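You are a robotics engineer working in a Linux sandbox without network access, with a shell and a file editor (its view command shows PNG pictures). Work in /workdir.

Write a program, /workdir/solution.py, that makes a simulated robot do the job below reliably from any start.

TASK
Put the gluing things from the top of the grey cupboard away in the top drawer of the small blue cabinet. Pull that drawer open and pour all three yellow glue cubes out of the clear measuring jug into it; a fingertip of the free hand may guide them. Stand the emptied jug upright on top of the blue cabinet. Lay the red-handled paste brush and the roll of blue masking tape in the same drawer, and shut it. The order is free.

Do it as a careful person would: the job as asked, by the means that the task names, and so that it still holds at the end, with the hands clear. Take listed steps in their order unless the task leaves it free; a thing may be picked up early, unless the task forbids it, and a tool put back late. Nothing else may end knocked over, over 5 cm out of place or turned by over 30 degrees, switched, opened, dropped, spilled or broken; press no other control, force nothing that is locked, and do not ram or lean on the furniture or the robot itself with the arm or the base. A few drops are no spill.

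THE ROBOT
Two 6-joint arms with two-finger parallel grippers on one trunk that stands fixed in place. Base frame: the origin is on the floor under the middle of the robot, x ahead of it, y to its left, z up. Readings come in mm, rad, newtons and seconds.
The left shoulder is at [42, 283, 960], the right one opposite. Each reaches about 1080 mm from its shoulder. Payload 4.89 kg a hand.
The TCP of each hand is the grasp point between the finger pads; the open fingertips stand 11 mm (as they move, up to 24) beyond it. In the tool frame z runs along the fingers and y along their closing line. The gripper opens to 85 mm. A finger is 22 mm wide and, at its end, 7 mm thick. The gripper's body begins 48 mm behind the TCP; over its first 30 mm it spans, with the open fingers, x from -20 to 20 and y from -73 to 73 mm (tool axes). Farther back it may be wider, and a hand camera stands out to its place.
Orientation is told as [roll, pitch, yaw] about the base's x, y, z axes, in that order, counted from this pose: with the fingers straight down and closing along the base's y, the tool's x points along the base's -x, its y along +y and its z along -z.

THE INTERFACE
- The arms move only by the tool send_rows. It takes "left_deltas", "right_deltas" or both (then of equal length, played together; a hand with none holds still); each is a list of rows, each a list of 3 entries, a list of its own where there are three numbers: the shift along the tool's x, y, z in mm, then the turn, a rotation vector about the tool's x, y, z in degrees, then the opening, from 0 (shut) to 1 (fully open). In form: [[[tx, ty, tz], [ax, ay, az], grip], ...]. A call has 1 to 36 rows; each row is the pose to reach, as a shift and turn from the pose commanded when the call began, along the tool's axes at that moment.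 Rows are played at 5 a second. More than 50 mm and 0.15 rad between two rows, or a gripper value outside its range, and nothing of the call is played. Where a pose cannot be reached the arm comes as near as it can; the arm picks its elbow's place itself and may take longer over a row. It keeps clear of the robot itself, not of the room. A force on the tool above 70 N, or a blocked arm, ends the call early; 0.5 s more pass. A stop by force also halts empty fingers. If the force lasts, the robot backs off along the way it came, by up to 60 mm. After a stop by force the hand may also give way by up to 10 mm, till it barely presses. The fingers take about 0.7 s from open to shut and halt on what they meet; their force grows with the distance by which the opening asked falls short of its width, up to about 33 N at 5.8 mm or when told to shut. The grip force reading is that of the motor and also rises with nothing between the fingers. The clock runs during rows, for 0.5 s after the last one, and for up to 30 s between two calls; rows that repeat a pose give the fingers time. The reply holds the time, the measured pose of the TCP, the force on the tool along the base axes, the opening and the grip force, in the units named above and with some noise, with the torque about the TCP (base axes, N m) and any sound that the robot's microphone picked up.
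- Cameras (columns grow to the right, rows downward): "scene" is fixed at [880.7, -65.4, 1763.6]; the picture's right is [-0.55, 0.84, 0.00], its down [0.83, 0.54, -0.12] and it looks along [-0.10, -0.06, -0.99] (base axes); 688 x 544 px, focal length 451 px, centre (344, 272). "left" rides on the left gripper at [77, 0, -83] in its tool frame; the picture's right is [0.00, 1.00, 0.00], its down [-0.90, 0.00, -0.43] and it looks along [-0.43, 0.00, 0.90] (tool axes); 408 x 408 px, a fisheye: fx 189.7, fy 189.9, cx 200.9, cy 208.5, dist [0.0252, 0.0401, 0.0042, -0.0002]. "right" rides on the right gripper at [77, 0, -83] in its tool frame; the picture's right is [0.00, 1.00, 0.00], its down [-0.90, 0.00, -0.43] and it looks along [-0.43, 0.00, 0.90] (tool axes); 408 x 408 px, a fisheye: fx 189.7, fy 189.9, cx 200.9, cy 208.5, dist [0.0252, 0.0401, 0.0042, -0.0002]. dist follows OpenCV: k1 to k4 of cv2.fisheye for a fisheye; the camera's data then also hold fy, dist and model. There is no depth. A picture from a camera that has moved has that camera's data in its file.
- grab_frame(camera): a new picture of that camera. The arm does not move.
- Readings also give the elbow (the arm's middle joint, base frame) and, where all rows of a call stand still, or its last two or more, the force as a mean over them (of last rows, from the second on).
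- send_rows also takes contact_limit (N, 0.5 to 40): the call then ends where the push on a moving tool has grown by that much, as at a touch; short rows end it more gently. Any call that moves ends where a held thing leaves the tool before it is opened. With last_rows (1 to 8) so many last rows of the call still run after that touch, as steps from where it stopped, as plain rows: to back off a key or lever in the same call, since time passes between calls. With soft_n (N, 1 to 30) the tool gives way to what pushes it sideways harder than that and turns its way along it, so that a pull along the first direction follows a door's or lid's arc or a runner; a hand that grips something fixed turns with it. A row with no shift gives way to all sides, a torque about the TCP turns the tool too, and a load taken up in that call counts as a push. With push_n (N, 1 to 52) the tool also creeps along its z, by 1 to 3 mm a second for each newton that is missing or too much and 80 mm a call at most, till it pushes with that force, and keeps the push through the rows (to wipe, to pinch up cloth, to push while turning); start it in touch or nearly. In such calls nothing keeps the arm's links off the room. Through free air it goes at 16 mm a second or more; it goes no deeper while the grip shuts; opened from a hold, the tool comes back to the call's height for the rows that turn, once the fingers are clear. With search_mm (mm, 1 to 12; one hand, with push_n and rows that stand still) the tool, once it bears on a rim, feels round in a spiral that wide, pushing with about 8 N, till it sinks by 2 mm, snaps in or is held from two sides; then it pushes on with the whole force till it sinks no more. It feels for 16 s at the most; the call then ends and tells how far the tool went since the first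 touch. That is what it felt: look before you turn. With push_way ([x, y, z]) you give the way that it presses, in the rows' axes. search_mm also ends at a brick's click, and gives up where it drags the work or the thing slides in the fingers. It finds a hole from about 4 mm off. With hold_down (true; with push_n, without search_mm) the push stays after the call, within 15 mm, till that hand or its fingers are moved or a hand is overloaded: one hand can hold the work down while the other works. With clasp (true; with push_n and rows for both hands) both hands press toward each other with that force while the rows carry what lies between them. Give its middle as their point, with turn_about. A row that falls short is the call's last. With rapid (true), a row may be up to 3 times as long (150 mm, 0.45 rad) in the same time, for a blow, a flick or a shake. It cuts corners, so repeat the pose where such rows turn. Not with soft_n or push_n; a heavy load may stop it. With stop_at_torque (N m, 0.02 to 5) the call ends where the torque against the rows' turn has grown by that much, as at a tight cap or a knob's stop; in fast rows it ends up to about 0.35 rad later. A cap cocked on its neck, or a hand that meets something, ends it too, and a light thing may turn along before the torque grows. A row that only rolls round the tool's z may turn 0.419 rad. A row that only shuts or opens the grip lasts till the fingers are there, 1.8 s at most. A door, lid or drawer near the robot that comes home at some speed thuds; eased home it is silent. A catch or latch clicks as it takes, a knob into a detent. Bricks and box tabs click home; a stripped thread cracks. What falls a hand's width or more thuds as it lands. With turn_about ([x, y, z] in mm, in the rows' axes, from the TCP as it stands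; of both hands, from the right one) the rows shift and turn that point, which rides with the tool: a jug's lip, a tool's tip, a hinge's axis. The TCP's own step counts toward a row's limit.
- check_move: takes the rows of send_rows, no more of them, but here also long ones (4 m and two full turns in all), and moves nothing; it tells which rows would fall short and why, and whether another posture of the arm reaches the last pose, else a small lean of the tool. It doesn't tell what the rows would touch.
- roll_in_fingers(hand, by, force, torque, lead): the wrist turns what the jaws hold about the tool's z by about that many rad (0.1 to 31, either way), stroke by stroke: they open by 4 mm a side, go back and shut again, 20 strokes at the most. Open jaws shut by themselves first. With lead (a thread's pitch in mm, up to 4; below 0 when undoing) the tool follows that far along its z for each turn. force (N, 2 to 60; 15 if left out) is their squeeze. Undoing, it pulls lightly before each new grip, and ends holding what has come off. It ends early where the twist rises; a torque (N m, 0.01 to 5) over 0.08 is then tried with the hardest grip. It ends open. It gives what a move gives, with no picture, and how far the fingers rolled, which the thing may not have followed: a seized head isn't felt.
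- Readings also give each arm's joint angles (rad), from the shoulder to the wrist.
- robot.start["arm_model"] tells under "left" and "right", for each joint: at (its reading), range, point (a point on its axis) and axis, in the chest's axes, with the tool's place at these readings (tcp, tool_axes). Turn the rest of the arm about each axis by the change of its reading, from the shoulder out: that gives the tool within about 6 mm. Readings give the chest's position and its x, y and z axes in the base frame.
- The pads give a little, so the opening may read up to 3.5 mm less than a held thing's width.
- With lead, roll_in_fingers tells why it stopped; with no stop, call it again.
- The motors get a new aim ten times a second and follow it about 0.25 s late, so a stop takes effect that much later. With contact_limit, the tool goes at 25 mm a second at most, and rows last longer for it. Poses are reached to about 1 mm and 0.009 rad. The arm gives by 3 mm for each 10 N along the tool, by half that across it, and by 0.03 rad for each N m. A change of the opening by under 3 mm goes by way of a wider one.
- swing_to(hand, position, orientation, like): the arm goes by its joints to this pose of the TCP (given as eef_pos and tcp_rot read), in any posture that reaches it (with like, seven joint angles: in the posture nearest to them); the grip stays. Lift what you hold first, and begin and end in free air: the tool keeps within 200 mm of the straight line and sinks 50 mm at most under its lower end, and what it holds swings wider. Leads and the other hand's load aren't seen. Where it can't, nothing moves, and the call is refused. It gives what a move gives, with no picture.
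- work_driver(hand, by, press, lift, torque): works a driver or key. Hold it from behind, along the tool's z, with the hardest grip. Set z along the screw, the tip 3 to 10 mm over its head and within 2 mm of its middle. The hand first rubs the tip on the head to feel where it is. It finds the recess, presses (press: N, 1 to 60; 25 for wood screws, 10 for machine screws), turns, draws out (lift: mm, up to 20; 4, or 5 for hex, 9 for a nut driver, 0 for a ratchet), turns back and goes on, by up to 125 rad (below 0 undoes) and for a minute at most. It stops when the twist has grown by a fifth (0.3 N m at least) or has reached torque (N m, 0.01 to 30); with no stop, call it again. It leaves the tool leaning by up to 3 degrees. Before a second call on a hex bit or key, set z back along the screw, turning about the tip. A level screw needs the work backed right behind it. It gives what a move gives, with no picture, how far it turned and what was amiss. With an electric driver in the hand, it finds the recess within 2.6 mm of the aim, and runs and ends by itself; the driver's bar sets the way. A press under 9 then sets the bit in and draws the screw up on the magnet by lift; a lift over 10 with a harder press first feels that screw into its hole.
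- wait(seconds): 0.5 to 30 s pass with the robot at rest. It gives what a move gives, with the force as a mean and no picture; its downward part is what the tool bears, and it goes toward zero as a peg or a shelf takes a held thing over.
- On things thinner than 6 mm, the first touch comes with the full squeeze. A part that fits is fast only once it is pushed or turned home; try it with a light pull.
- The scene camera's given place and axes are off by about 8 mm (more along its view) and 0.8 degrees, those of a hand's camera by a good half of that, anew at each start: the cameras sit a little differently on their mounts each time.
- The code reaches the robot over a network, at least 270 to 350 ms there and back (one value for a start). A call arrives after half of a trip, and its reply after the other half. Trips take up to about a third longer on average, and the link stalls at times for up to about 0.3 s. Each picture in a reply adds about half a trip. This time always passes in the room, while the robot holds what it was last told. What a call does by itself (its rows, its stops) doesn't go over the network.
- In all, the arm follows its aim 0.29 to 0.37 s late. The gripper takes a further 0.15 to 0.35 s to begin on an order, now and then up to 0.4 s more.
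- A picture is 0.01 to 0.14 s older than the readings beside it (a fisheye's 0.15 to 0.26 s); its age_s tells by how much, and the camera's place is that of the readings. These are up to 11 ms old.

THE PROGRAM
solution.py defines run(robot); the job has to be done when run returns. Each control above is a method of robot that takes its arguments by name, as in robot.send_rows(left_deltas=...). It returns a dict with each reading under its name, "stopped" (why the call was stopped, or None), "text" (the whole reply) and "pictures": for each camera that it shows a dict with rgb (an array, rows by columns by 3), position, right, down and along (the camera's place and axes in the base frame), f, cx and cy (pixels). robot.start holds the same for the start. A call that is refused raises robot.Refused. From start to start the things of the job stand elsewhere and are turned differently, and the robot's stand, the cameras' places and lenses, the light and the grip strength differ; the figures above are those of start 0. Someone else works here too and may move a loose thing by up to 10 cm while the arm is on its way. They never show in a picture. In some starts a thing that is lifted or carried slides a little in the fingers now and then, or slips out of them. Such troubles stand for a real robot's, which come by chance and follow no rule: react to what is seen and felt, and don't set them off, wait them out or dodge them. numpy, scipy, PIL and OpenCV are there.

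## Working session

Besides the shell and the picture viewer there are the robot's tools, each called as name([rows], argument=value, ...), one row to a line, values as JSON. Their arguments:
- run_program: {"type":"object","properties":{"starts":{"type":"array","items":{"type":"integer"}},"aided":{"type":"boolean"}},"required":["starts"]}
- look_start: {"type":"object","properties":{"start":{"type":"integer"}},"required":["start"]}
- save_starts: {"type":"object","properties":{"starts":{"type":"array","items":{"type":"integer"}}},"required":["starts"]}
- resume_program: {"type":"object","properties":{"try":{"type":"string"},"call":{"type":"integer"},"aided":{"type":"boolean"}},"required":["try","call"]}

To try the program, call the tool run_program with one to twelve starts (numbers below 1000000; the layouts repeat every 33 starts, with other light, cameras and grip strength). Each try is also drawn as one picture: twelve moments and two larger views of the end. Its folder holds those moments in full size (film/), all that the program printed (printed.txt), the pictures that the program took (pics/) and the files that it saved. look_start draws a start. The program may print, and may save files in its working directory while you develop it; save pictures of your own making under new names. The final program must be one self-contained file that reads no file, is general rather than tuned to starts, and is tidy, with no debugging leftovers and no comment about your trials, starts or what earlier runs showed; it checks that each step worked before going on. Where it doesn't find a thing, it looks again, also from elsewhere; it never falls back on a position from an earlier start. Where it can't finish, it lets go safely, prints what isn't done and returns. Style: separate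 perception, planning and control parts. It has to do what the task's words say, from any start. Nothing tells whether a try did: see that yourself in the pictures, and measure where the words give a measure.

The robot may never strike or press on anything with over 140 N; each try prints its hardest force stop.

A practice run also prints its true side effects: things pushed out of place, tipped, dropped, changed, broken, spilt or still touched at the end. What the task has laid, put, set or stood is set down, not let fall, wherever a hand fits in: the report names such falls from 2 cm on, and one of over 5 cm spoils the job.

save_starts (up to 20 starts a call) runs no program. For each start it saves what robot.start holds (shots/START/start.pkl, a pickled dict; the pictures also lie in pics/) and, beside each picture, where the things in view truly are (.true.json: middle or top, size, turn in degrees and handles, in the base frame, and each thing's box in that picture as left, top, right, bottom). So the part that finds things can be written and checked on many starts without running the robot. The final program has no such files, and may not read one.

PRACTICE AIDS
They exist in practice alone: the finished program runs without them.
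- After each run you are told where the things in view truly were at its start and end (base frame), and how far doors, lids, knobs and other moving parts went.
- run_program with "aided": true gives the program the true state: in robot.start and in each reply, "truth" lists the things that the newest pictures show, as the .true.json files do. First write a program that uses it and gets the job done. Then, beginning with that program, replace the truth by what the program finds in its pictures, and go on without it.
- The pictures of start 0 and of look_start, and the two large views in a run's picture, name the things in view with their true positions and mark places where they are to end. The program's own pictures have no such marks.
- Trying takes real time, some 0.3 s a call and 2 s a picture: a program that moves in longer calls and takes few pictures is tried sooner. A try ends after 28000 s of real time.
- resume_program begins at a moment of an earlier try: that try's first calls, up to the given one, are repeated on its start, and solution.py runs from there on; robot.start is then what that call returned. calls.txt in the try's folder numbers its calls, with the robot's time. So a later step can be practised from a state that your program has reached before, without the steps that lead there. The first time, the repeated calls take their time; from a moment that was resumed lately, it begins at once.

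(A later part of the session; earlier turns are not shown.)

```bash
cd /workdir; ls; wc -l src/*; cat src/a_head.py; cat dev/build.sh; cat dev/ed.py
```

```text
dev
pics
runs
shots
solution.py
src
start0
  155 src/a_head.py
  533 src/b_perception.py
  715 src/c_planning.py
  465 src/d_control.py
 1868 total
"""Puts the gluing things away in the top drawer of the blue cabinet.

The parts are: geometry, perception (pictures to poses), planning (poses to
collision-free paths) and control (paths to robot calls, and the job itself).
Lengths are in mm, angles in rad, poses are 4x4 matrices in the base frame.
"""
import itertools
import math
from dataclasses import dataclass, field
from functools import cached_property

import cv2
import numpy as np
from scipy.sparse.csgraph import dijkstra
from scipy.spatial.transform import Rotation

DEG = math.pi / 180
HANDS = ("left", "right")

# Furniture. The cabinet's frame lies on the floor under its middle, x into it.
CABINET_DEPTH, CABINET_WIDTH, CABINET_TOP = 400.0, 280.0, 620.0
CABINET_FRONT = -CABINET_DEPTH / 2
CUPBOARD_TOP = 800.0
CUPBOARD_X, CUPBOARD_Y = (-220.0, 205.0), (-1028.0, -218.0)
WALL_X = 208.0

# The top drawer, shut, in the cabinet's frame.
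BAR_X, BAR_Z, BAR_THICKNESS = -240.0, 552.0, 12.0
PANEL_THICKNESS, PANEL_HALF_WIDTH, PANEL_BOTTOM, PANEL_TOP = 15.0, 117.0, 502.0, 596.0
DRAWER_FLOOR, DRAWER_RIM = 516.0, 575.0
DRAWER_HALF_WIDTH, DRAWER_LENGTH, DRAWER_FRONT_WALL = 99.0, 335.0, 22.0

# Loose things. Their frames lie in the middle of their foot.
TAPE_RADIUS, TAPE_CORE_RADIUS, TAPE_HOLE_RADIUS, TAPE_HEIGHT = 56.0, 41.0, 38.0, 25.0
# Brush: x runs from the handle to the bristles; (x, half width) along the handle.
BRUSH_HANDLE = ((-115, 0), (-111, 8.5), (-100, 13.5), (-83, 15), (-62, 13), (-38, 9.5),
                (-23, 12), (-3, 19.5), (14, 24.5))
BRUSH_END, BRUSH_HALF_WIDTH, BRUSH_HEIGHT = 111.0, 25.5, 17.0
# Jug: x runs from the handle to the spout.
JUG_HEIGHT, JUG_RIM_RADIUS, JUG_FOOT_RADIUS, JUG_LIP = 145.0, 60.0, 50.0, 76.0
STRAP_X, STRAP_WIDTH, STRAP_THICKNESS, STRAP_BOTTOM, STRAP_TOP = -95.5, 22.0, 9.5, 32.0, 139.0
# The jug's red scale: (height, first and last azimuth in degrees) of its strokes and figures.
JUG_SCALE = ((53, 70, 78), (67.5, 70, 103), (82, 70, 78), (95.5, 70, 103), (109, 70, 78), (122, 70, 112))
CUBE_SIDE, CUBE_HEIGHT, CUBE_COUNT = 32.0, 24.0, 3
CLUTTER_HEIGHT = 50.0

# Gripper.
FULL_OPENING, PAD_HALF_WIDTH, PAD_LENGTH = 85.0, 11.0, 37.0


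class Setback(Exception):
    """A step did not work out; the text tells which."""


# ======================================================================
# Geometry
# ======================================================================

def shift(x=0.0, y=0.0, z=0.0):
    """Translations; the arguments may be arrays."""
    x, y, z = np.broadcast_arrays(x, y, z)
    poses = np.tile(np.eye(4), x.shape + (1, 1))
    poses[..., :3, 3] = np.stack([x, y, z], -1)
    return poses


def turn(axis, angle):
    """Rotations about "x", "y" or "z"; the angle may be an array."""
    angle = np.asarray(angle, float)
    i, j = {"x": (1, 2), "y": (2, 0), "z": (0, 1)}[axis]
    poses = np.tile(np.eye(4), angle.shape + (1, 1))
    poses[..., i, i] = poses[..., j, j] = np.cos(angle)
    poses[..., j, i], poses[..., i, j] = np.sin(angle), -np.sin(angle)
    return poses


def level(x, y, z, yaw):
    """Upright poses."""
    return shift(x, y, z) @ turn("z", yaw)


def inverse(poses):
    return np.linalg.inv(poses)


def transform(poses, points):
    """Carries points (..., m, 3) from the frames poses (..., 4, 4) to the base."""
    return np.asarray(points, float) @ np.swapaxes(poses[..., :3, :3], -1, -2) + poses[..., None, :3, 3]


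def place_of(poses):
    return poses[..., :3, 3]


def yaw_of(poses):
    return np.arctan2(poses[..., 1, 0], poses[..., 0, 0])


def wrapped(angle):
    return (angle + math.pi) % (2 * math.pi) - math.pi


def unit(vectors):
    return vectors / (np.linalg.norm(vectors, axis=-1, keepdims=True) + 1e-9)


def dot(a, b):
    return (a * b).sum(-1)


def grid(*axes):
    """All combinations of the values given, one to a row."""
    return np.stack(np.meshgrid(*axes, indexing="ij"), -1).reshape(-1, len(axes)).astype(float)


def span(low, high, step):
    """Values from low to high, both included, at most step apart."""
    return np.linspace(low, high, max(1, math.ceil(abs(high - low) / step)) + 1)


def circle(radius, z, count):
    angles = np.arange(count) * 2 * math.pi / count
    return np.stack([radius * np.cos(angles), radius * np.sin(angles), np.full(count, z)], -1)


def gap(a, b):
    """Distance and angle between two poses."""
    angle = Rotation.from_matrix(a[:3, :3].T @ b[:3, :3]).magnitude()
    return float(np.linalg.norm(place_of(a) - place_of(b))), float(angle)


def nearest_pose(poses, pose):
    """The index of the pose that is most like the one given."""
    return int(np.argmin([distance + 200 * angle for distance, angle in (gap(other, pose) for other in poses)]))


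def straight(a, b, step, step_angle=0.1):
    """Poses on the straight way from a (left out) to b."""
    distance, angle = gap(a, b)
    count = max(1, math.ceil(distance / step), math.ceil(angle / step_angle))
    parts = np.arange(1, count + 1)[:, None] / count
    rotation = Rotation.from_matrix(a[:3, :3].T @ b[:3, :3]).as_rotvec()
    poses = np.tile(np.eye(4), (count, 1, 1))
    poses[:, :3, :3] = a[:3, :3] @ Rotation.from_rotvec(parts * rotation).as_matrix()
    poses[:, :3, 3] = place_of(a) + parts * (place_of(b) - place_of(a))
    return poses


def fingertip(width):
    """How far the fingertips stand beyond the TCP at this opening."""
    return math.sqrt(57.2 ** 2 - (width / 2 - 5.1) ** 2) - 32.3


FINGERS_DOWN = turn("y", math.pi)

#!/bin/bash
# build.sh final | build.sh dev "'jug',"
cd /workdir
cat src/a_head.py <(echo) src/b_perception.py <(echo) src/c_planning.py <(echo) src/d_control.py > solution.py
if [ "$1" = dev ]; then cat dev/wrap.py >> solution.py; echo "IN_HAND=${2:-0}" >> solution.py; fi
python3 -m py_compile solution.py && wc -l solution.py; rm -rf __pycache__
def sub(f,a,b):
    s=open(f).read(); assert s.count(a)==1,(f,a,s.count(a)); open(f,'w').write(s.replace(a,b))
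def cut(f,a,b,new):
    s=open(f).read(); assert s.count(a)==1,(f,a,s.count(a)); i=s.index(a); j=s.index(b,i) if b else len(s); open(f,'w').write(s[:i]+new+s[j:])
A,B,C,D=['/workdir/src/'+n for n in('a_head.py','b_perception.py','c_planning.py','d_control.py')]
```

```bash
cd /workdir; sed -n 1,330p src/b_perception.py
```

```text
# ======================================================================
# Perception
# ======================================================================

def ramp(values, low, high):
    return np.clip((values - low) / (high - low), 0, 1).astype(np.float32)


class Lens:
    """Where a camera stood for a picture and how it maps the room to pixels.

    The mount is the camera's shift and turn away from its given place, in its own axes.
    """

    def __init__(self, picture, mount=(0.0,) * 6):
        axes = np.array([picture["right"], picture["down"], picture["along"]], float)
        self.position = np.array(picture["position"], float) + np.asarray(mount[:3]) @ axes
        self.axes = cv2.Rodrigues(np.array(mount[3:], float))[0].T @ axes
        self.focal = np.array([picture["f"], picture.get("fy", picture["f"])], float)
        self.centre = np.array([picture["cx"], picture["cy"]], float)
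        self.distortion = picture["dist"] if picture.get("model") == "fisheye" else None

    def project(self, points):
        local = (points - self.position) @ self.axes.T
        if self.distortion is None:
            scale = 1 / np.maximum(local[..., 2], 1e-3)
        else:
            radius = np.hypot(local[..., 0], local[..., 1]) + 1e-9
            angle = np.arctan2(radius, local[..., 2])
            scale = angle * np.polyval([*self.distortion[::-1], 1], angle ** 2) / radius
        return self.centre + self.focal * local[..., :2] * scale[..., None]


class Camera(Lens):
    """One picture, with its projection and its maps of colour evidence (0 to 1)."""

    def __init__(self, picture, mount=(0.0,) * 6):
        super().__init__(picture, mount)
        self.picture, self.rgb = picture, np.asarray(picture["rgb"], np.float32)

    def sample(self, image, points):
        """Values of a map where these base points appear; 0 outside the picture."""
        pixels = np.clip(self.project(points), -9, 9999).astype(np.float32)
        flat = pixels.reshape(-1, pixels.shape[-2], 2)
        parts = [cv2.remap(image, flat[k:k + 30000], None, cv2.INTER_LINEAR) for k in range(0, len(flat), 30000)]
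        return np.concatenate(parts).reshape(pixels.shape[:-1])

    @cached_property
    def clear(self):
        """1 where the picture shows the room, 0 on a fisheye's dark corners and at the hand's own fingers."""
        rows, columns = np.indices(self.rgb.shape[:2])
        across, down = (columns - self.centre[0]) / self.focal[0], (rows - self.centre[1]) / self.focal[1]
        hidden = (np.hypot(across, down) > 1.1) | (down > 0.1)
        return 1 - (hidden & (self.distortion is not None)).astype(np.float32)

    @cached_property
    def _logs(self):
        """Logarithms of the three channels, with the colour cast taken out."""
        logs = np.log(cv2.GaussianBlur(self.rgb, (0, 0), 0.7) + 8)
        tint = logs - logs.mean(-1, keepdims=True)
        greyish = (np.ptp(logs, axis=-1) < 0.25) & (self.rgb.mean(-1) > 70)
        if greyish.sum() > 2000:
            logs = logs - np.median(tint[greyish], axis=0)
        return np.moveaxis(logs, -1, 0)

    @cached_property
    def brightness(self):
        return self._logs.mean(0).astype(np.float32)

    @cached_property
    def blue(self):
        r, g, b = self._logs
        return ramp(np.minimum(b - r - 0.12, 1.6 * (b - g - 0.08)), 0.05, 0.45)

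    @cached_property
    def blueness(self):
        """Like blue, but linear in the pixels' values, so that a blurred edge keeps its place."""
        return (self.rgb[..., 2] - self.rgb[..., :2].mean(-1)) / 70

    @cached_property
    def tint(self):
        """Greenness, in steps of about what clear plastic adds to anything seen through it."""
        r, g, b = np.moveaxis(cv2.GaussianBlur(self.rgb, (0, 0), 0.9), -1, 0)
        return (g - (r + b) / 2) / 2

    @cached_property
    def darkness(self):
        return 1 - self.rgb.mean(-1) / 100

    @cached_property
    def red(self):
        r, g, b = self._logs
        return ramp(np.minimum(r - g, r - b) - np.maximum(g - b - 0.15, 0), 0.2, 0.7)

    @cached_property
    def yellow(self):
        r, g, b = self._logs
        return ramp(g - b - 1.3 * np.abs(r - g - 0.27 * (g - b)), 0.13, 0.3)


class Outline:
    """Points on a thing's edges. Each counts where just one of its two faces is seen."""

    def __init__(self, points, tangents, outward, first, second):
        self.points, self.tangents, self.outward, self.first, self.second = (
            np.array(part, float) for part in np.broadcast_arrays(points, tangents, outward, first, second))

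    def __add__(self, other):
        return Outline(*(np.concatenate(pair) for pair in zip(vars(self).values(), vars(other).values())))

    @staticmethod
    def edge(points, first, second):
        first, second = np.broadcast_arrays(np.asarray(first, float), np.asarray(second, float))
        return Outline(points, np.cross(first, second), first + second, first, second)

    @staticmethod
    def border(corners, normal, step):
        """A flat patch; its corners run anticlockwise about the normal, the last side is left open."""
        corners, normal = np.array(corners, float), np.array(normal, float)
        parts = []
        for a, b in zip(corners[:-1], corners[1:]):
            count = max(1, round(np.linalg.norm(b - a) / step))
            points = a + (np.arange(count)[:, None] + 0.5) / count * (b - a)
            parts.append(Outline(points, unit(b - a), np.cross(unit(b - a), normal), normal, -normal))
        return sum(parts[1:], parts[0])

    @staticmethod
    def box(low, high, step):
        """The upper and the upright edges of a box."""
        bounds, axes, parts = np.array([low, high], float), np.eye(3), []
        for along in range(3):
            i, j = (along + 1) % 3, (along + 2) % 3
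            for a, b in itertools.product((0, 1), repeat=2):
                if (i, a) == (2, 0) or (j, b) == (2, 0):
                    continue
                marks = span(bounds[0, along], bounds[1, along], step)
                points = (bounds[a, i] * axes[i] + bounds[b, j] * axes[j]
                          + (marks[:-1] + marks[1:])[:, None] / 2 * axes[along])
                parts.append(Outline.edge(points, (2 * a - 1) * axes[i], (2 * b - 1) * axes[j]))
        return sum(parts[1:], parts[0])

    def _seen_from(self, camera, poses):
        """For each pose and point: whether it counts, and a step of one pixel outward."""
        view = transform(inverse(poses), camera.position[None]) - self.points
        counts = (dot(view, self.first) > 0) != (dot(view, self.second) > 0)
        across = unit(np.cross(self.tangents, view))
        across *= np.sign(dot(across, self.outward))[..., None]
        return counts, across * np.linalg.norm(view, axis=-1, keepdims=True) / camera.focal[0]

    def contrast(self, camera, image, poses, pixels=0.0, width=0.0, foreign=np.inf):
        """Mean of inside minus outside, taken this many pixels plus mm from the outline.

        Steps of more than foreign belong to other things and do not count.
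        """
        counts, across = self._seen_from(camera, poses)
        across = pixels * across + width * unit(across)
        inside = camera.sample(image, transform(poses, self.points - across))
        outside_points = transform(poses, self.points + across)
        framed = camera.sample(np.ones_like(image), outside_points) > 0.99
        steps = inside - camera.sample(image, outside_points)
        steps = np.clip(steps, -1, 1) * (np.abs(steps) < foreign)
        return (steps * counts * framed).sum(-1) / np.maximum(counts.sum(-1), 1)

    def edges(self, camera, image, pose, reach):
        """The points at which the map steps down within so many pixels; the steps' pixels and directions."""
        counts, across = self._seen_from(camera, pose)
        pixels = camera.project(transform(pose, self.points))
        normals = unit(camera.project(transform(pose, self.points + across)) - pixels)
        marks = np.arange(-reach - 1.5, reach + 1.6, 0.25)
        lines = (pixels[:, None] + marks[:, None] * normals[:, None]).astype(np.float32)
        values = cv2.remap(image, lines, None, cv2.INTER_LINEAR, borderValue=np.nan)
        steps = np.nan_to_num(values[:, :-12] - values[:, 12:])
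        peaks = steps.argmax(1)[:, None]
        weights = np.maximum(steps - steps.max(1)[:, None] / 2, 0) * (np.abs(np.arange(steps.shape[1]) - peaks) < 12)
        pixels = pixels + normals * (weights @ marks[6:-6] / (weights.sum(1) + 1e-9))[:, None]
        found = counts & np.isfinite(values).all(1) & (steps.max(1) > 0.2)
        return self.points[found], pixels[found], normals[found]


def climb(score, start, steps, rounds=3):
    """Searches ever finer grids for the values with the best score; gives both."""
    best, steps = np.array(start, float), np.array(steps, float)
    offsets = grid(*[np.arange(-2, 3)] * len(best))
    for _ in range(rounds):
        values = best + offsets * steps
        scores = score(values)
        best, steps = values[np.argmax(scores)], steps / 2.5
    return best, float(scores.max())


def climb_level(score, pose, step, step_angle, rounds=3):
    """Like climb, for the place and yaw of an upright thing."""
    def poses(values):
        return pose @ level(values[..., 0], values[..., 1], 0, values[..., 2])
    best, value = climb(lambda values: score(poses(values)), (0, 0, 0), (step, step, step_angle), rounds)
    return poses(best), value


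def robust_fit(residuals, values, spreads):
    """The values that best cancel the residuals (in units of their noise), each drawn toward 0 by its spread."""
    for softness in (8, 4, 2, 1, 1):
        misses = residuals(values)
        slopes = np.array([residuals(values + 0.01 * step) - misses for step in np.diag(spreads)]) / 0.01
        weighted = slopes / (1 + (misses / softness) ** 2)
        values = values - spreads * np.linalg.solve(weighted @ slopes.T + np.eye(len(values)),
                                                    weighted @ misses + values / spreads)
    return values


def pad_outline():
    """The long sides and the tips of the dark pads of an open hand, in the tool frame."""
    parts = []
    for side in (-1, 1):
        def corner(x, z):
            return 11.75 * x, side * (43.45 + 0.25 * x), 11.4 - z

        corners = [corner(-1, 28), corner(-1, 2), corner(-0.75, 0), corner(0.75, 0), corner(1, 2), corner(1, 28)]
        parts += [Outline.border(corners[k:k + 2][::side], (0, side, 0), 2) for k in (0, 2, 4)]
    return sum(parts[1:], parts[0])


def cabinet_outline(step, bottom=60.0):
    x, y = CABINET_DEPTH / 2 - 0.7, CABINET_WIDTH / 2 - 0.7
    return Outline.box((-x, -y, bottom), (x, y, CABINET_TOP - 0.3), step)


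@dataclass
class Sighting:
    """Edges found in one picture: points of the cabinet, or of the hand if its pose is given, and their pixels."""
    camera: str
    picture: dict
    tool: np.ndarray
    points: np.ndarray
    pixels: np.ndarray
    normals: np.ndarray


class Calibration:
    """Fits the cameras' mounts and the cabinet's pose to the edges of the pads and of the cabinet seen so far."""
    CAMERAS = ("scene", *HANDS)
    SPREADS = np.array([[6, 6, 12, 0.009, 0.009, 0.009], *[[3, 3, 6, 0.005, 0.005, 0.005]] * 2,
                        [30, 30, 1, 0.002, 0.002, 0.1]])
    PIXEL_NOISE = 0.4

    def __init__(self):
        self.values = np.zeros(self.SPREADS.shape)
        self.first_guess = np.eye(4)
        self.sightings = []

    @property
    def cabinet(self):
        x, y, _, _, _, yaw = self.values[-1]
        return self.first_guess @ level(x, y, 0, yaw)

    def camera(self, name, picture):
        return Camera(picture, self.values[self.CAMERAS.index(name)])

    def add_pads(self, hand, picture, tool):
        """Takes in a picture that shows the hand's open fingers."""
        camera, pads = Camera(picture), pad_outline()
        offsets = grid(span(-14, 14, 2), span(-14, 14, 2), span(-24, 24, 3))
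        scores = pads.contrast(camera, camera.darkness, shift(*(-offsets @ camera.axes).T) @ tool, pixels=2)
        if scores.max() > 0.15:
            self.values[self.CAMERAS.index(hand), :3] = offsets[np.argmax(scores)]
            camera = self.camera(hand, picture)
            self._add(Sighting(hand, picture, tool, *pads.edges(camera, camera.darkness, tool, 3)))

    def add_cabinet(self, name, picture):
        """Takes in a picture that may show the cabinet."""
        outline = cabinet_outline(15, 300)
        for reach in (7, 3):
            camera = self.camera(name, picture)
            image = np.where(camera.clear > 0, camera.blueness, np.nan)
            if not self._add(Sighting(name, picture, None, *outline.edges(camera, image, self.cabinet, reach))):
                return
            if reach > 3:
                self.sightings.pop()

    def _add(self, sighting):
        if len(sighting.points) < 12:
            return False
        self.sightings.append(sighting)
        self.values = robust_fit(self._misses, self.values.ravel(), self.SPREADS.ravel()).reshape(self.SPREADS.shape)
        return True

    def _misses(self, values):
        *mounts, (x, y, z, roll, pitch, yaw) = values.reshape(self.SPREADS.shape)
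        cabinet = (self.first_guess @ level(x, y, CABINET_TOP + z, yaw) @ turn("y", pitch) @ turn("x", roll)
                   @ shift(0, 0, -CABINET_TOP))
        misses = []
        for seen in self.sightings:
            lens = Lens(seen.picture, mounts[self.CAMERAS.index(seen.camera)])
            pixels = lens.project(transform(cabinet if seen.tool is None else seen.tool, seen.points))
            misses.append(dot(pixels - seen.pixels, seen.normals))
        return np.concatenate(misses) / self.PIXEL_NOISE


class Area:
    """A level rectangle in some frame, onto which pictures are laid out like a map."""
    CELL = 2.5

    def __init__(self, frame, xs, ys, z):
        self.frame, self.xs, self.ys, self.z = frame, xs, ys, z
        self.x, self.y = np.arange(*xs, self.CELL), np.arange(*ys, self.CELL)

    def map(self, camera, image, height):
        points = transform(self.frame, grid(self.x, self.y, [self.z + height]))
        return camera.sample(image, points.reshape(len(self.x), len(self.y), 3))

    def pose(self, row, column, yaw=0.0):
        return self.frame @ level(self.xs[0] + row * self.CELL, self.ys[0] + column * self.CELL, self.z, yaw)

    def contains(self, pose, margin=0.0):
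        x, y, z = place_of(inverse(self.frame) @ pose)
        return (self.xs[0] + margin <= x <= self.xs[1] - margin and self.ys[0] + margin <= y <= self.ys[1] - margin
                and abs(z - self.z) < 40)

    def inner(self, margin):
        return Area(self.frame, np.add(self.xs, (margin, -margin)), np.add(self.ys, (margin, -margin)), self.z)

    @staticmethod
    def about(pose, reach=150):
        """The square round an upright thing."""
        return Area(pose, (-reach, reach), (-reach, reach), 0)

    def blobs(self, mask, least_size, height):
        """Boxes (frame, low corner, high corner) of this height round the patches of a map, and their sizes."""
        mask = cv2.morphologyEx(mask.astype(np.uint8), cv2.MORPH_OPEN, np.ones((3, 3), np.uint8))
        count, labels, stats, _ = cv2.connectedComponentsWithStats(mask)
```

```bash
cd /workdir; sed -n 330,540p src/b_perception.py
```

```text
        count, labels, stats, _ = cv2.connectedComponentsWithStats(mask)
        boxes, sizes = [], []
        for label in range(1, count):
            size = stats[label, cv2.CC_STAT_AREA] * self.CELL ** 2
            if size >= least_size:
                middle, sides, angle = cv2.minAreaRect(np.argwhere(labels == label).astype(np.float32))
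                x, y = (np.array(sides) + 1) * self.CELL / 2
                boxes.append((self.pose(*middle, angle * DEG), (-x, -y, 0), (x, y, height)))
                sizes.append(size)
        return boxes, sizes

    def match(self, layers, reach, yaws=(0.0,)):
        """Best pose and score for pairs of a map and a function that weighs places on the thing."""
        marks = np.arange(-round(reach / self.CELL), round(reach / self.CELL) + 1) * self.CELL
        x, y = np.meshgrid(marks, marks, indexing="ij")
        best = (-np.inf, None)
        for yaw in yaws:
            along, across = x * math.cos(yaw) + y * math.sin(yaw), y * math.cos(yaw) - x * math.sin(yaw)
            total = 0
            for image, weigh in layers:
                kernel = weigh(along, across).astype(np.float32)
                total = total + cv2.filter2D(image, -1, kernel / kernel.clip(0).sum(), borderType=cv2.BORDER_CONSTANT)
            row, column = np.unravel_index(np.argmax(total), total.shape)
            if total[row, column] > best[0]:
                best = (float(total[row, column]), self.pose(row, column, yaw))
        return best[1], best[0] / len(layers)


def find_cabinet(cameras):
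    """The pose of the blue cabinet, its front toward the robot, or None."""
    def fit(outline, pixels, width):
        return lambda poses: np.mean([outline.contrast(c, c.blue, poses, pixels, width) for c in cameras], axis=0)

    floor = Area(np.eye(4), (0, 1500), (-1200, 1200), CABINET_TOP)
    blue = sum(floor.map(camera, camera.blue, 0) for camera in cameras)
    seed, _ = floor.match([(blue, lambda x, y: np.hypot(x, y) < CABINET_WIDTH / 2)], CABINET_WIDTH / 2)
    x, y, yaw = grid(span(-200, 200, 25), span(-200, 200, 25), np.arange(-90, 90, 9) * DEG).T
    poses = seed @ level(x, y, -CABINET_TOP, yaw + math.atan2(seed[1, 3], seed[0, 3]))
    pose = poses[np.argmax(fit(cabinet_outline(110), 0, 30)(poses))]
    for step, angle, pixels, width in ((10, 2 * DEG, 1, 14), (3, 0.7 * DEG, 2, 3)):
        pose, value = climb_level(fit(cabinet_outline(20), pixels, width), pose, step, angle, 2)
    if dot(pose[:3, 0], place_of(pose)) < 0:
        pose = pose @ turn("z", math.pi)
    return pose if value > 0.08 else None


def find_tape(camera, area):
    """The pose of the roll of tape lying on this area, or None."""
    def weigh(x, y):
        radius = np.hypot(x, y)
        return (1.0 * (abs(radius - 48.5) < 7.5) - 1.0 * (abs(radius - 31) < 8) - 0.45 * (abs(radius - 78) < 6))

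    pose, value = area.match([(area.map(camera, camera.blue, TAPE_HEIGHT), weigh)], 85)
    if value < 0.3:
        return None
    radial = circle(1, 0, 48)
    core = circle(TAPE_CORE_RADIUS, TAPE_HEIGHT, 48)[::-1]
    outline = (Outline.edge(circle(TAPE_RADIUS, TAPE_HEIGHT, 48), (0, 0, 1), radial)
               + Outline.edge(circle(TAPE_RADIUS, 0, 48), (0, 0, -1), radial)
               + Outline.border([*core, core[0]], (0, 0, 1), 6))
    best, value = climb(lambda xy: outline.contrast(camera, camera.blue, pose @ shift(*xy.T), 1.5, 1), (0, 0), (3, 3))
    return pose @ shift(*best) if value > 0.25 else None


def brush_half_width(x):
    return np.interp(x, *zip(*BRUSH_HANDLE, (BRUSH_END, BRUSH_HALF_WIDTH)), left=-99, right=-99)


def find_brush(camera, area):
    """The pose of the brush lying on this area, or None."""
    shoulder = BRUSH_HANDLE[-1][0]

    def weigh(x, y):
        handle = (abs(y) < brush_half_width(x)) & (x < shoulder)
        around = (abs(y) < 38) & (x > BRUSH_HANDLE[0][0] - 15) & (x < shoulder + 20)
        return 1.0 * handle - 0.6 * (around & ~handle)

    red = area.map(camera, camera.red, BRUSH_HEIGHT / 2)
    pose, value = area.match([(red, weigh)], 130, np.arange(0, 360, 6) * DEG)
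    if value < 0.3:
        return None
    corners = [(x, side * y, BRUSH_HEIGHT / 2) for side in (1, -1) for x, y in BRUSH_HANDLE[::-side]]
    outline = (Outline.border(corners[:len(BRUSH_HANDLE)] + corners[len(BRUSH_HANDLE) + 1:], (0, 0, 1), 4)
               + Outline.border([(shoulder, y, BRUSH_HEIGHT) for y in (-18, 18)], (0, 0, 1), 2))
    pose, value = climb_level(lambda poses: outline.contrast(camera, camera.red, poses, 1.5, 3), pose, 2, 2 * DEG)
    return pose if value > 0.25 else None


def find_cubes(camera, area):
    """Boxes round the cubes on this area, and about how many cubes they hold."""
    boxes, sizes = area.blobs(area.map(camera, camera.yellow, CUBE_HEIGHT / 2) > 0.5, 200, CUBE_SIDE)
    return boxes, sum(max(1, round(size / (1.1 * CUBE_SIDE ** 2))) for size in sizes)


def find_clutter(camera, area, things):
    """Boxes round the dark things on this area, other than those at the poses given."""
    seen = area.map(camera, camera.clear, 0) > 0.99
    brightness = area.map(camera, camera.brightness, 0)
    dark = seen & (brightness < np.median(brightness[seen]) - 0.45) if seen.any() else seen
    points = transform(area.frame, grid(area.x, area.y, [area.z]))
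    for name, pose in things.items():
        x, y, _ = transform(inverse(pose), points).T
        covered = (abs(x) < BRUSH_END + 25) & (abs(y) < 48) if name == "brush" else np.hypot(x, y) < 85
        dark &= ~covered.reshape(dark.shape)
    return area.blobs(dark, 1500, CLUTTER_HEIGHT)[0]


def find_opening(camera, cabinet):
    """How far the top drawer stands open, from the outline of its front."""
    panel = Outline.box((CABINET_FRONT, -PANEL_HALF_WIDTH, PANEL_BOTTOM),
                        (CABINET_FRONT + PANEL_THICKNESS, PANEL_HALF_WIDTH, PANEL_TOP), 10)
    openings = span(0, 325, 1)
    scores = np.min([panel.contrast(camera, camera.blue, cabinet @ shift(-openings), 1.5, width)
                     for width in (2, 6)], axis=0)
    return float(openings[np.argmax(scores)]) if scores.max() > 0.2 else 0.0


def jug_wall(azimuths, heights):
    radii = np.interp(heights, (0, JUG_HEIGHT), (JUG_FOOT_RADIUS, JUG_RIM_RADIUS))
    return np.stack(np.broadcast_arrays(radii * np.cos(azimuths), radii * np.sin(azimuths), heights), -1)


def jug_outlines():
    """The round body of the jug, and its handle."""
    facet, taper = 10 * DEG, (JUG_RIM_RADIUS - JUG_FOOT_RADIUS) / JUG_HEIGHT

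    def normals(azimuths):
        return np.stack([np.cos(azimuths), np.sin(azimuths), np.full(len(azimuths), -taper)], -1)

    ring = np.arange(0, 2 * math.pi - 0.01, facet)
    azimuths, heights = grid(ring, span(20, 130, 19)).T
    body = (Outline.edge(jug_wall(azimuths, heights), normals(azimuths - facet / 2), normals(azimuths + facet / 2))
            + Outline.edge(jug_wall(ring, JUG_HEIGHT), (0, 0, 1), normals(ring))
            + Outline.edge(jug_wall(ring[::2], 0), (0, 0, -1), normals(ring[::2])))
    x, y = STRAP_THICKNESS / 2, STRAP_WIDTH / 2
    handle = (Outline.box((STRAP_X - x, -y, STRAP_BOTTOM), (STRAP_X + x, y, STRAP_TOP - 15), 11)
              + Outline.box((STRAP_X + 8, -y, STRAP_TOP - 2 * x), (-JUG_RIM_RADIUS - 3, y, STRAP_TOP), 11))
    return body, handle


JUG_BODY, JUG_HANDLE = jug_outlines()
JUG_MARKS = np.concatenate([grid(span(first, last, 4) * DEG, [height]) for height, first, last in JUG_SCALE])


def jug_place_evidence(camera, poses, width):
    """How clearly the jug's round body, and cubes in its foot, show at these poses."""
    inside, outside = (camera.sample(camera.yellow, transform(poses, ring)).mean(-1)
                       for ring in (circle(30, CUBE_HEIGHT + 4, 18), circle(56, CUBE_HEIGHT - 6, 18)))
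    cubes = np.maximum(inside - 1.5 * outside, 0)
    return cubes + JUG_BODY.contrast(camera, camera.tint, poses, 1.5, width, foreign=7)


def jug_turn_evidence(camera, poses):
    """How clearly the jug's handle and its red scale show at these poses."""
    below, on, above = (camera.sample(camera.tint, transform(poses, jug_wall(JUG_MARKS[:, 0], JUG_MARKS[:, 1] + rise)))
                        for rise in (-7, 0, 7))
    scale = np.clip(np.minimum(below, above) - on, -0.5, 1.5).mean(-1)
    return scale + JUG_HANDLE.contrast(camera, camera.tint, poses, 2, 1, foreign=3.5)


def jug_places(cameras, area):
    """The three likeliest places for the jug on an area, and the best one's evidence."""
    xy = grid(span(*area.xs, 7), span(*area.ys, 7))
    scores = np.mean([jug_place_evidence(camera, area.frame @ shift(*xy.T, area.z), 4) for camera in cameras], axis=0)
    places, best = [], scores.max()
    for _ in range(3):
        peak = xy[np.argmax(scores)]
        places.append(area.frame @ shift(*peak, area.z))
        scores[np.linalg.norm(xy - peak, axis=1) < 20] = -np.inf
    return places, best


def find_jug(camera, area):
    """About where the jug stands on this area, or None. A far picture does not tell how it is turned."""
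    places, evidence = jug_places([camera], area.inner(30))
    return places[0] if evidence > 0.65 else None


def fit_jug(cameras, guess, yaws):
    """The jug's pose from close pictures, about the guess and turned from it by about one of the yaws; or None."""
    def by_place(poses):
        return sum(jug_place_evidence(camera, poses, 1) for camera in cameras)

    def by_turn(poses):
        return sum(jug_turn_evidence(camera, poses) for camera in cameras)

    seeds = np.array([guess, *jug_places(cameras, Area.about(guess))[0]])
    places = (seeds[:, None] @ shift(*grid(span(-9, 9, 3), span(-9, 9, 3)).T)).reshape(-1, 4, 4)
    scores = by_place(places) + np.array([by_turn(places @ turn("z", yaw)) for yaw in yaws])
    row, column = np.unravel_index(np.argmax(scores), scores.shape)
    pose, value = climb_level(lambda poses: by_place(poses) + by_turn(poses),
                              places[column] @ turn("z", yaws[row]), 1.2, 1.5 * DEG, 2)
    rival = scores[np.abs(wrapped(yaws - yaws[row])) > 25 * DEG].max(initial=0)
    return pose if value > 1.3 * len(cameras) and value > rival + 0.55 else None


def find_again(name, camera, last):
    """A thing's pose in a close picture, about where it was last seen; or None."""
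    if name == "jug":
        return fit_jug([camera], last, span(-12, 12, 3) * DEG)
    return FINDERS[name](camera, Area.about(last))


FINDERS = {"jug": find_jug, "brush": find_brush, "tape": find_tape}
```

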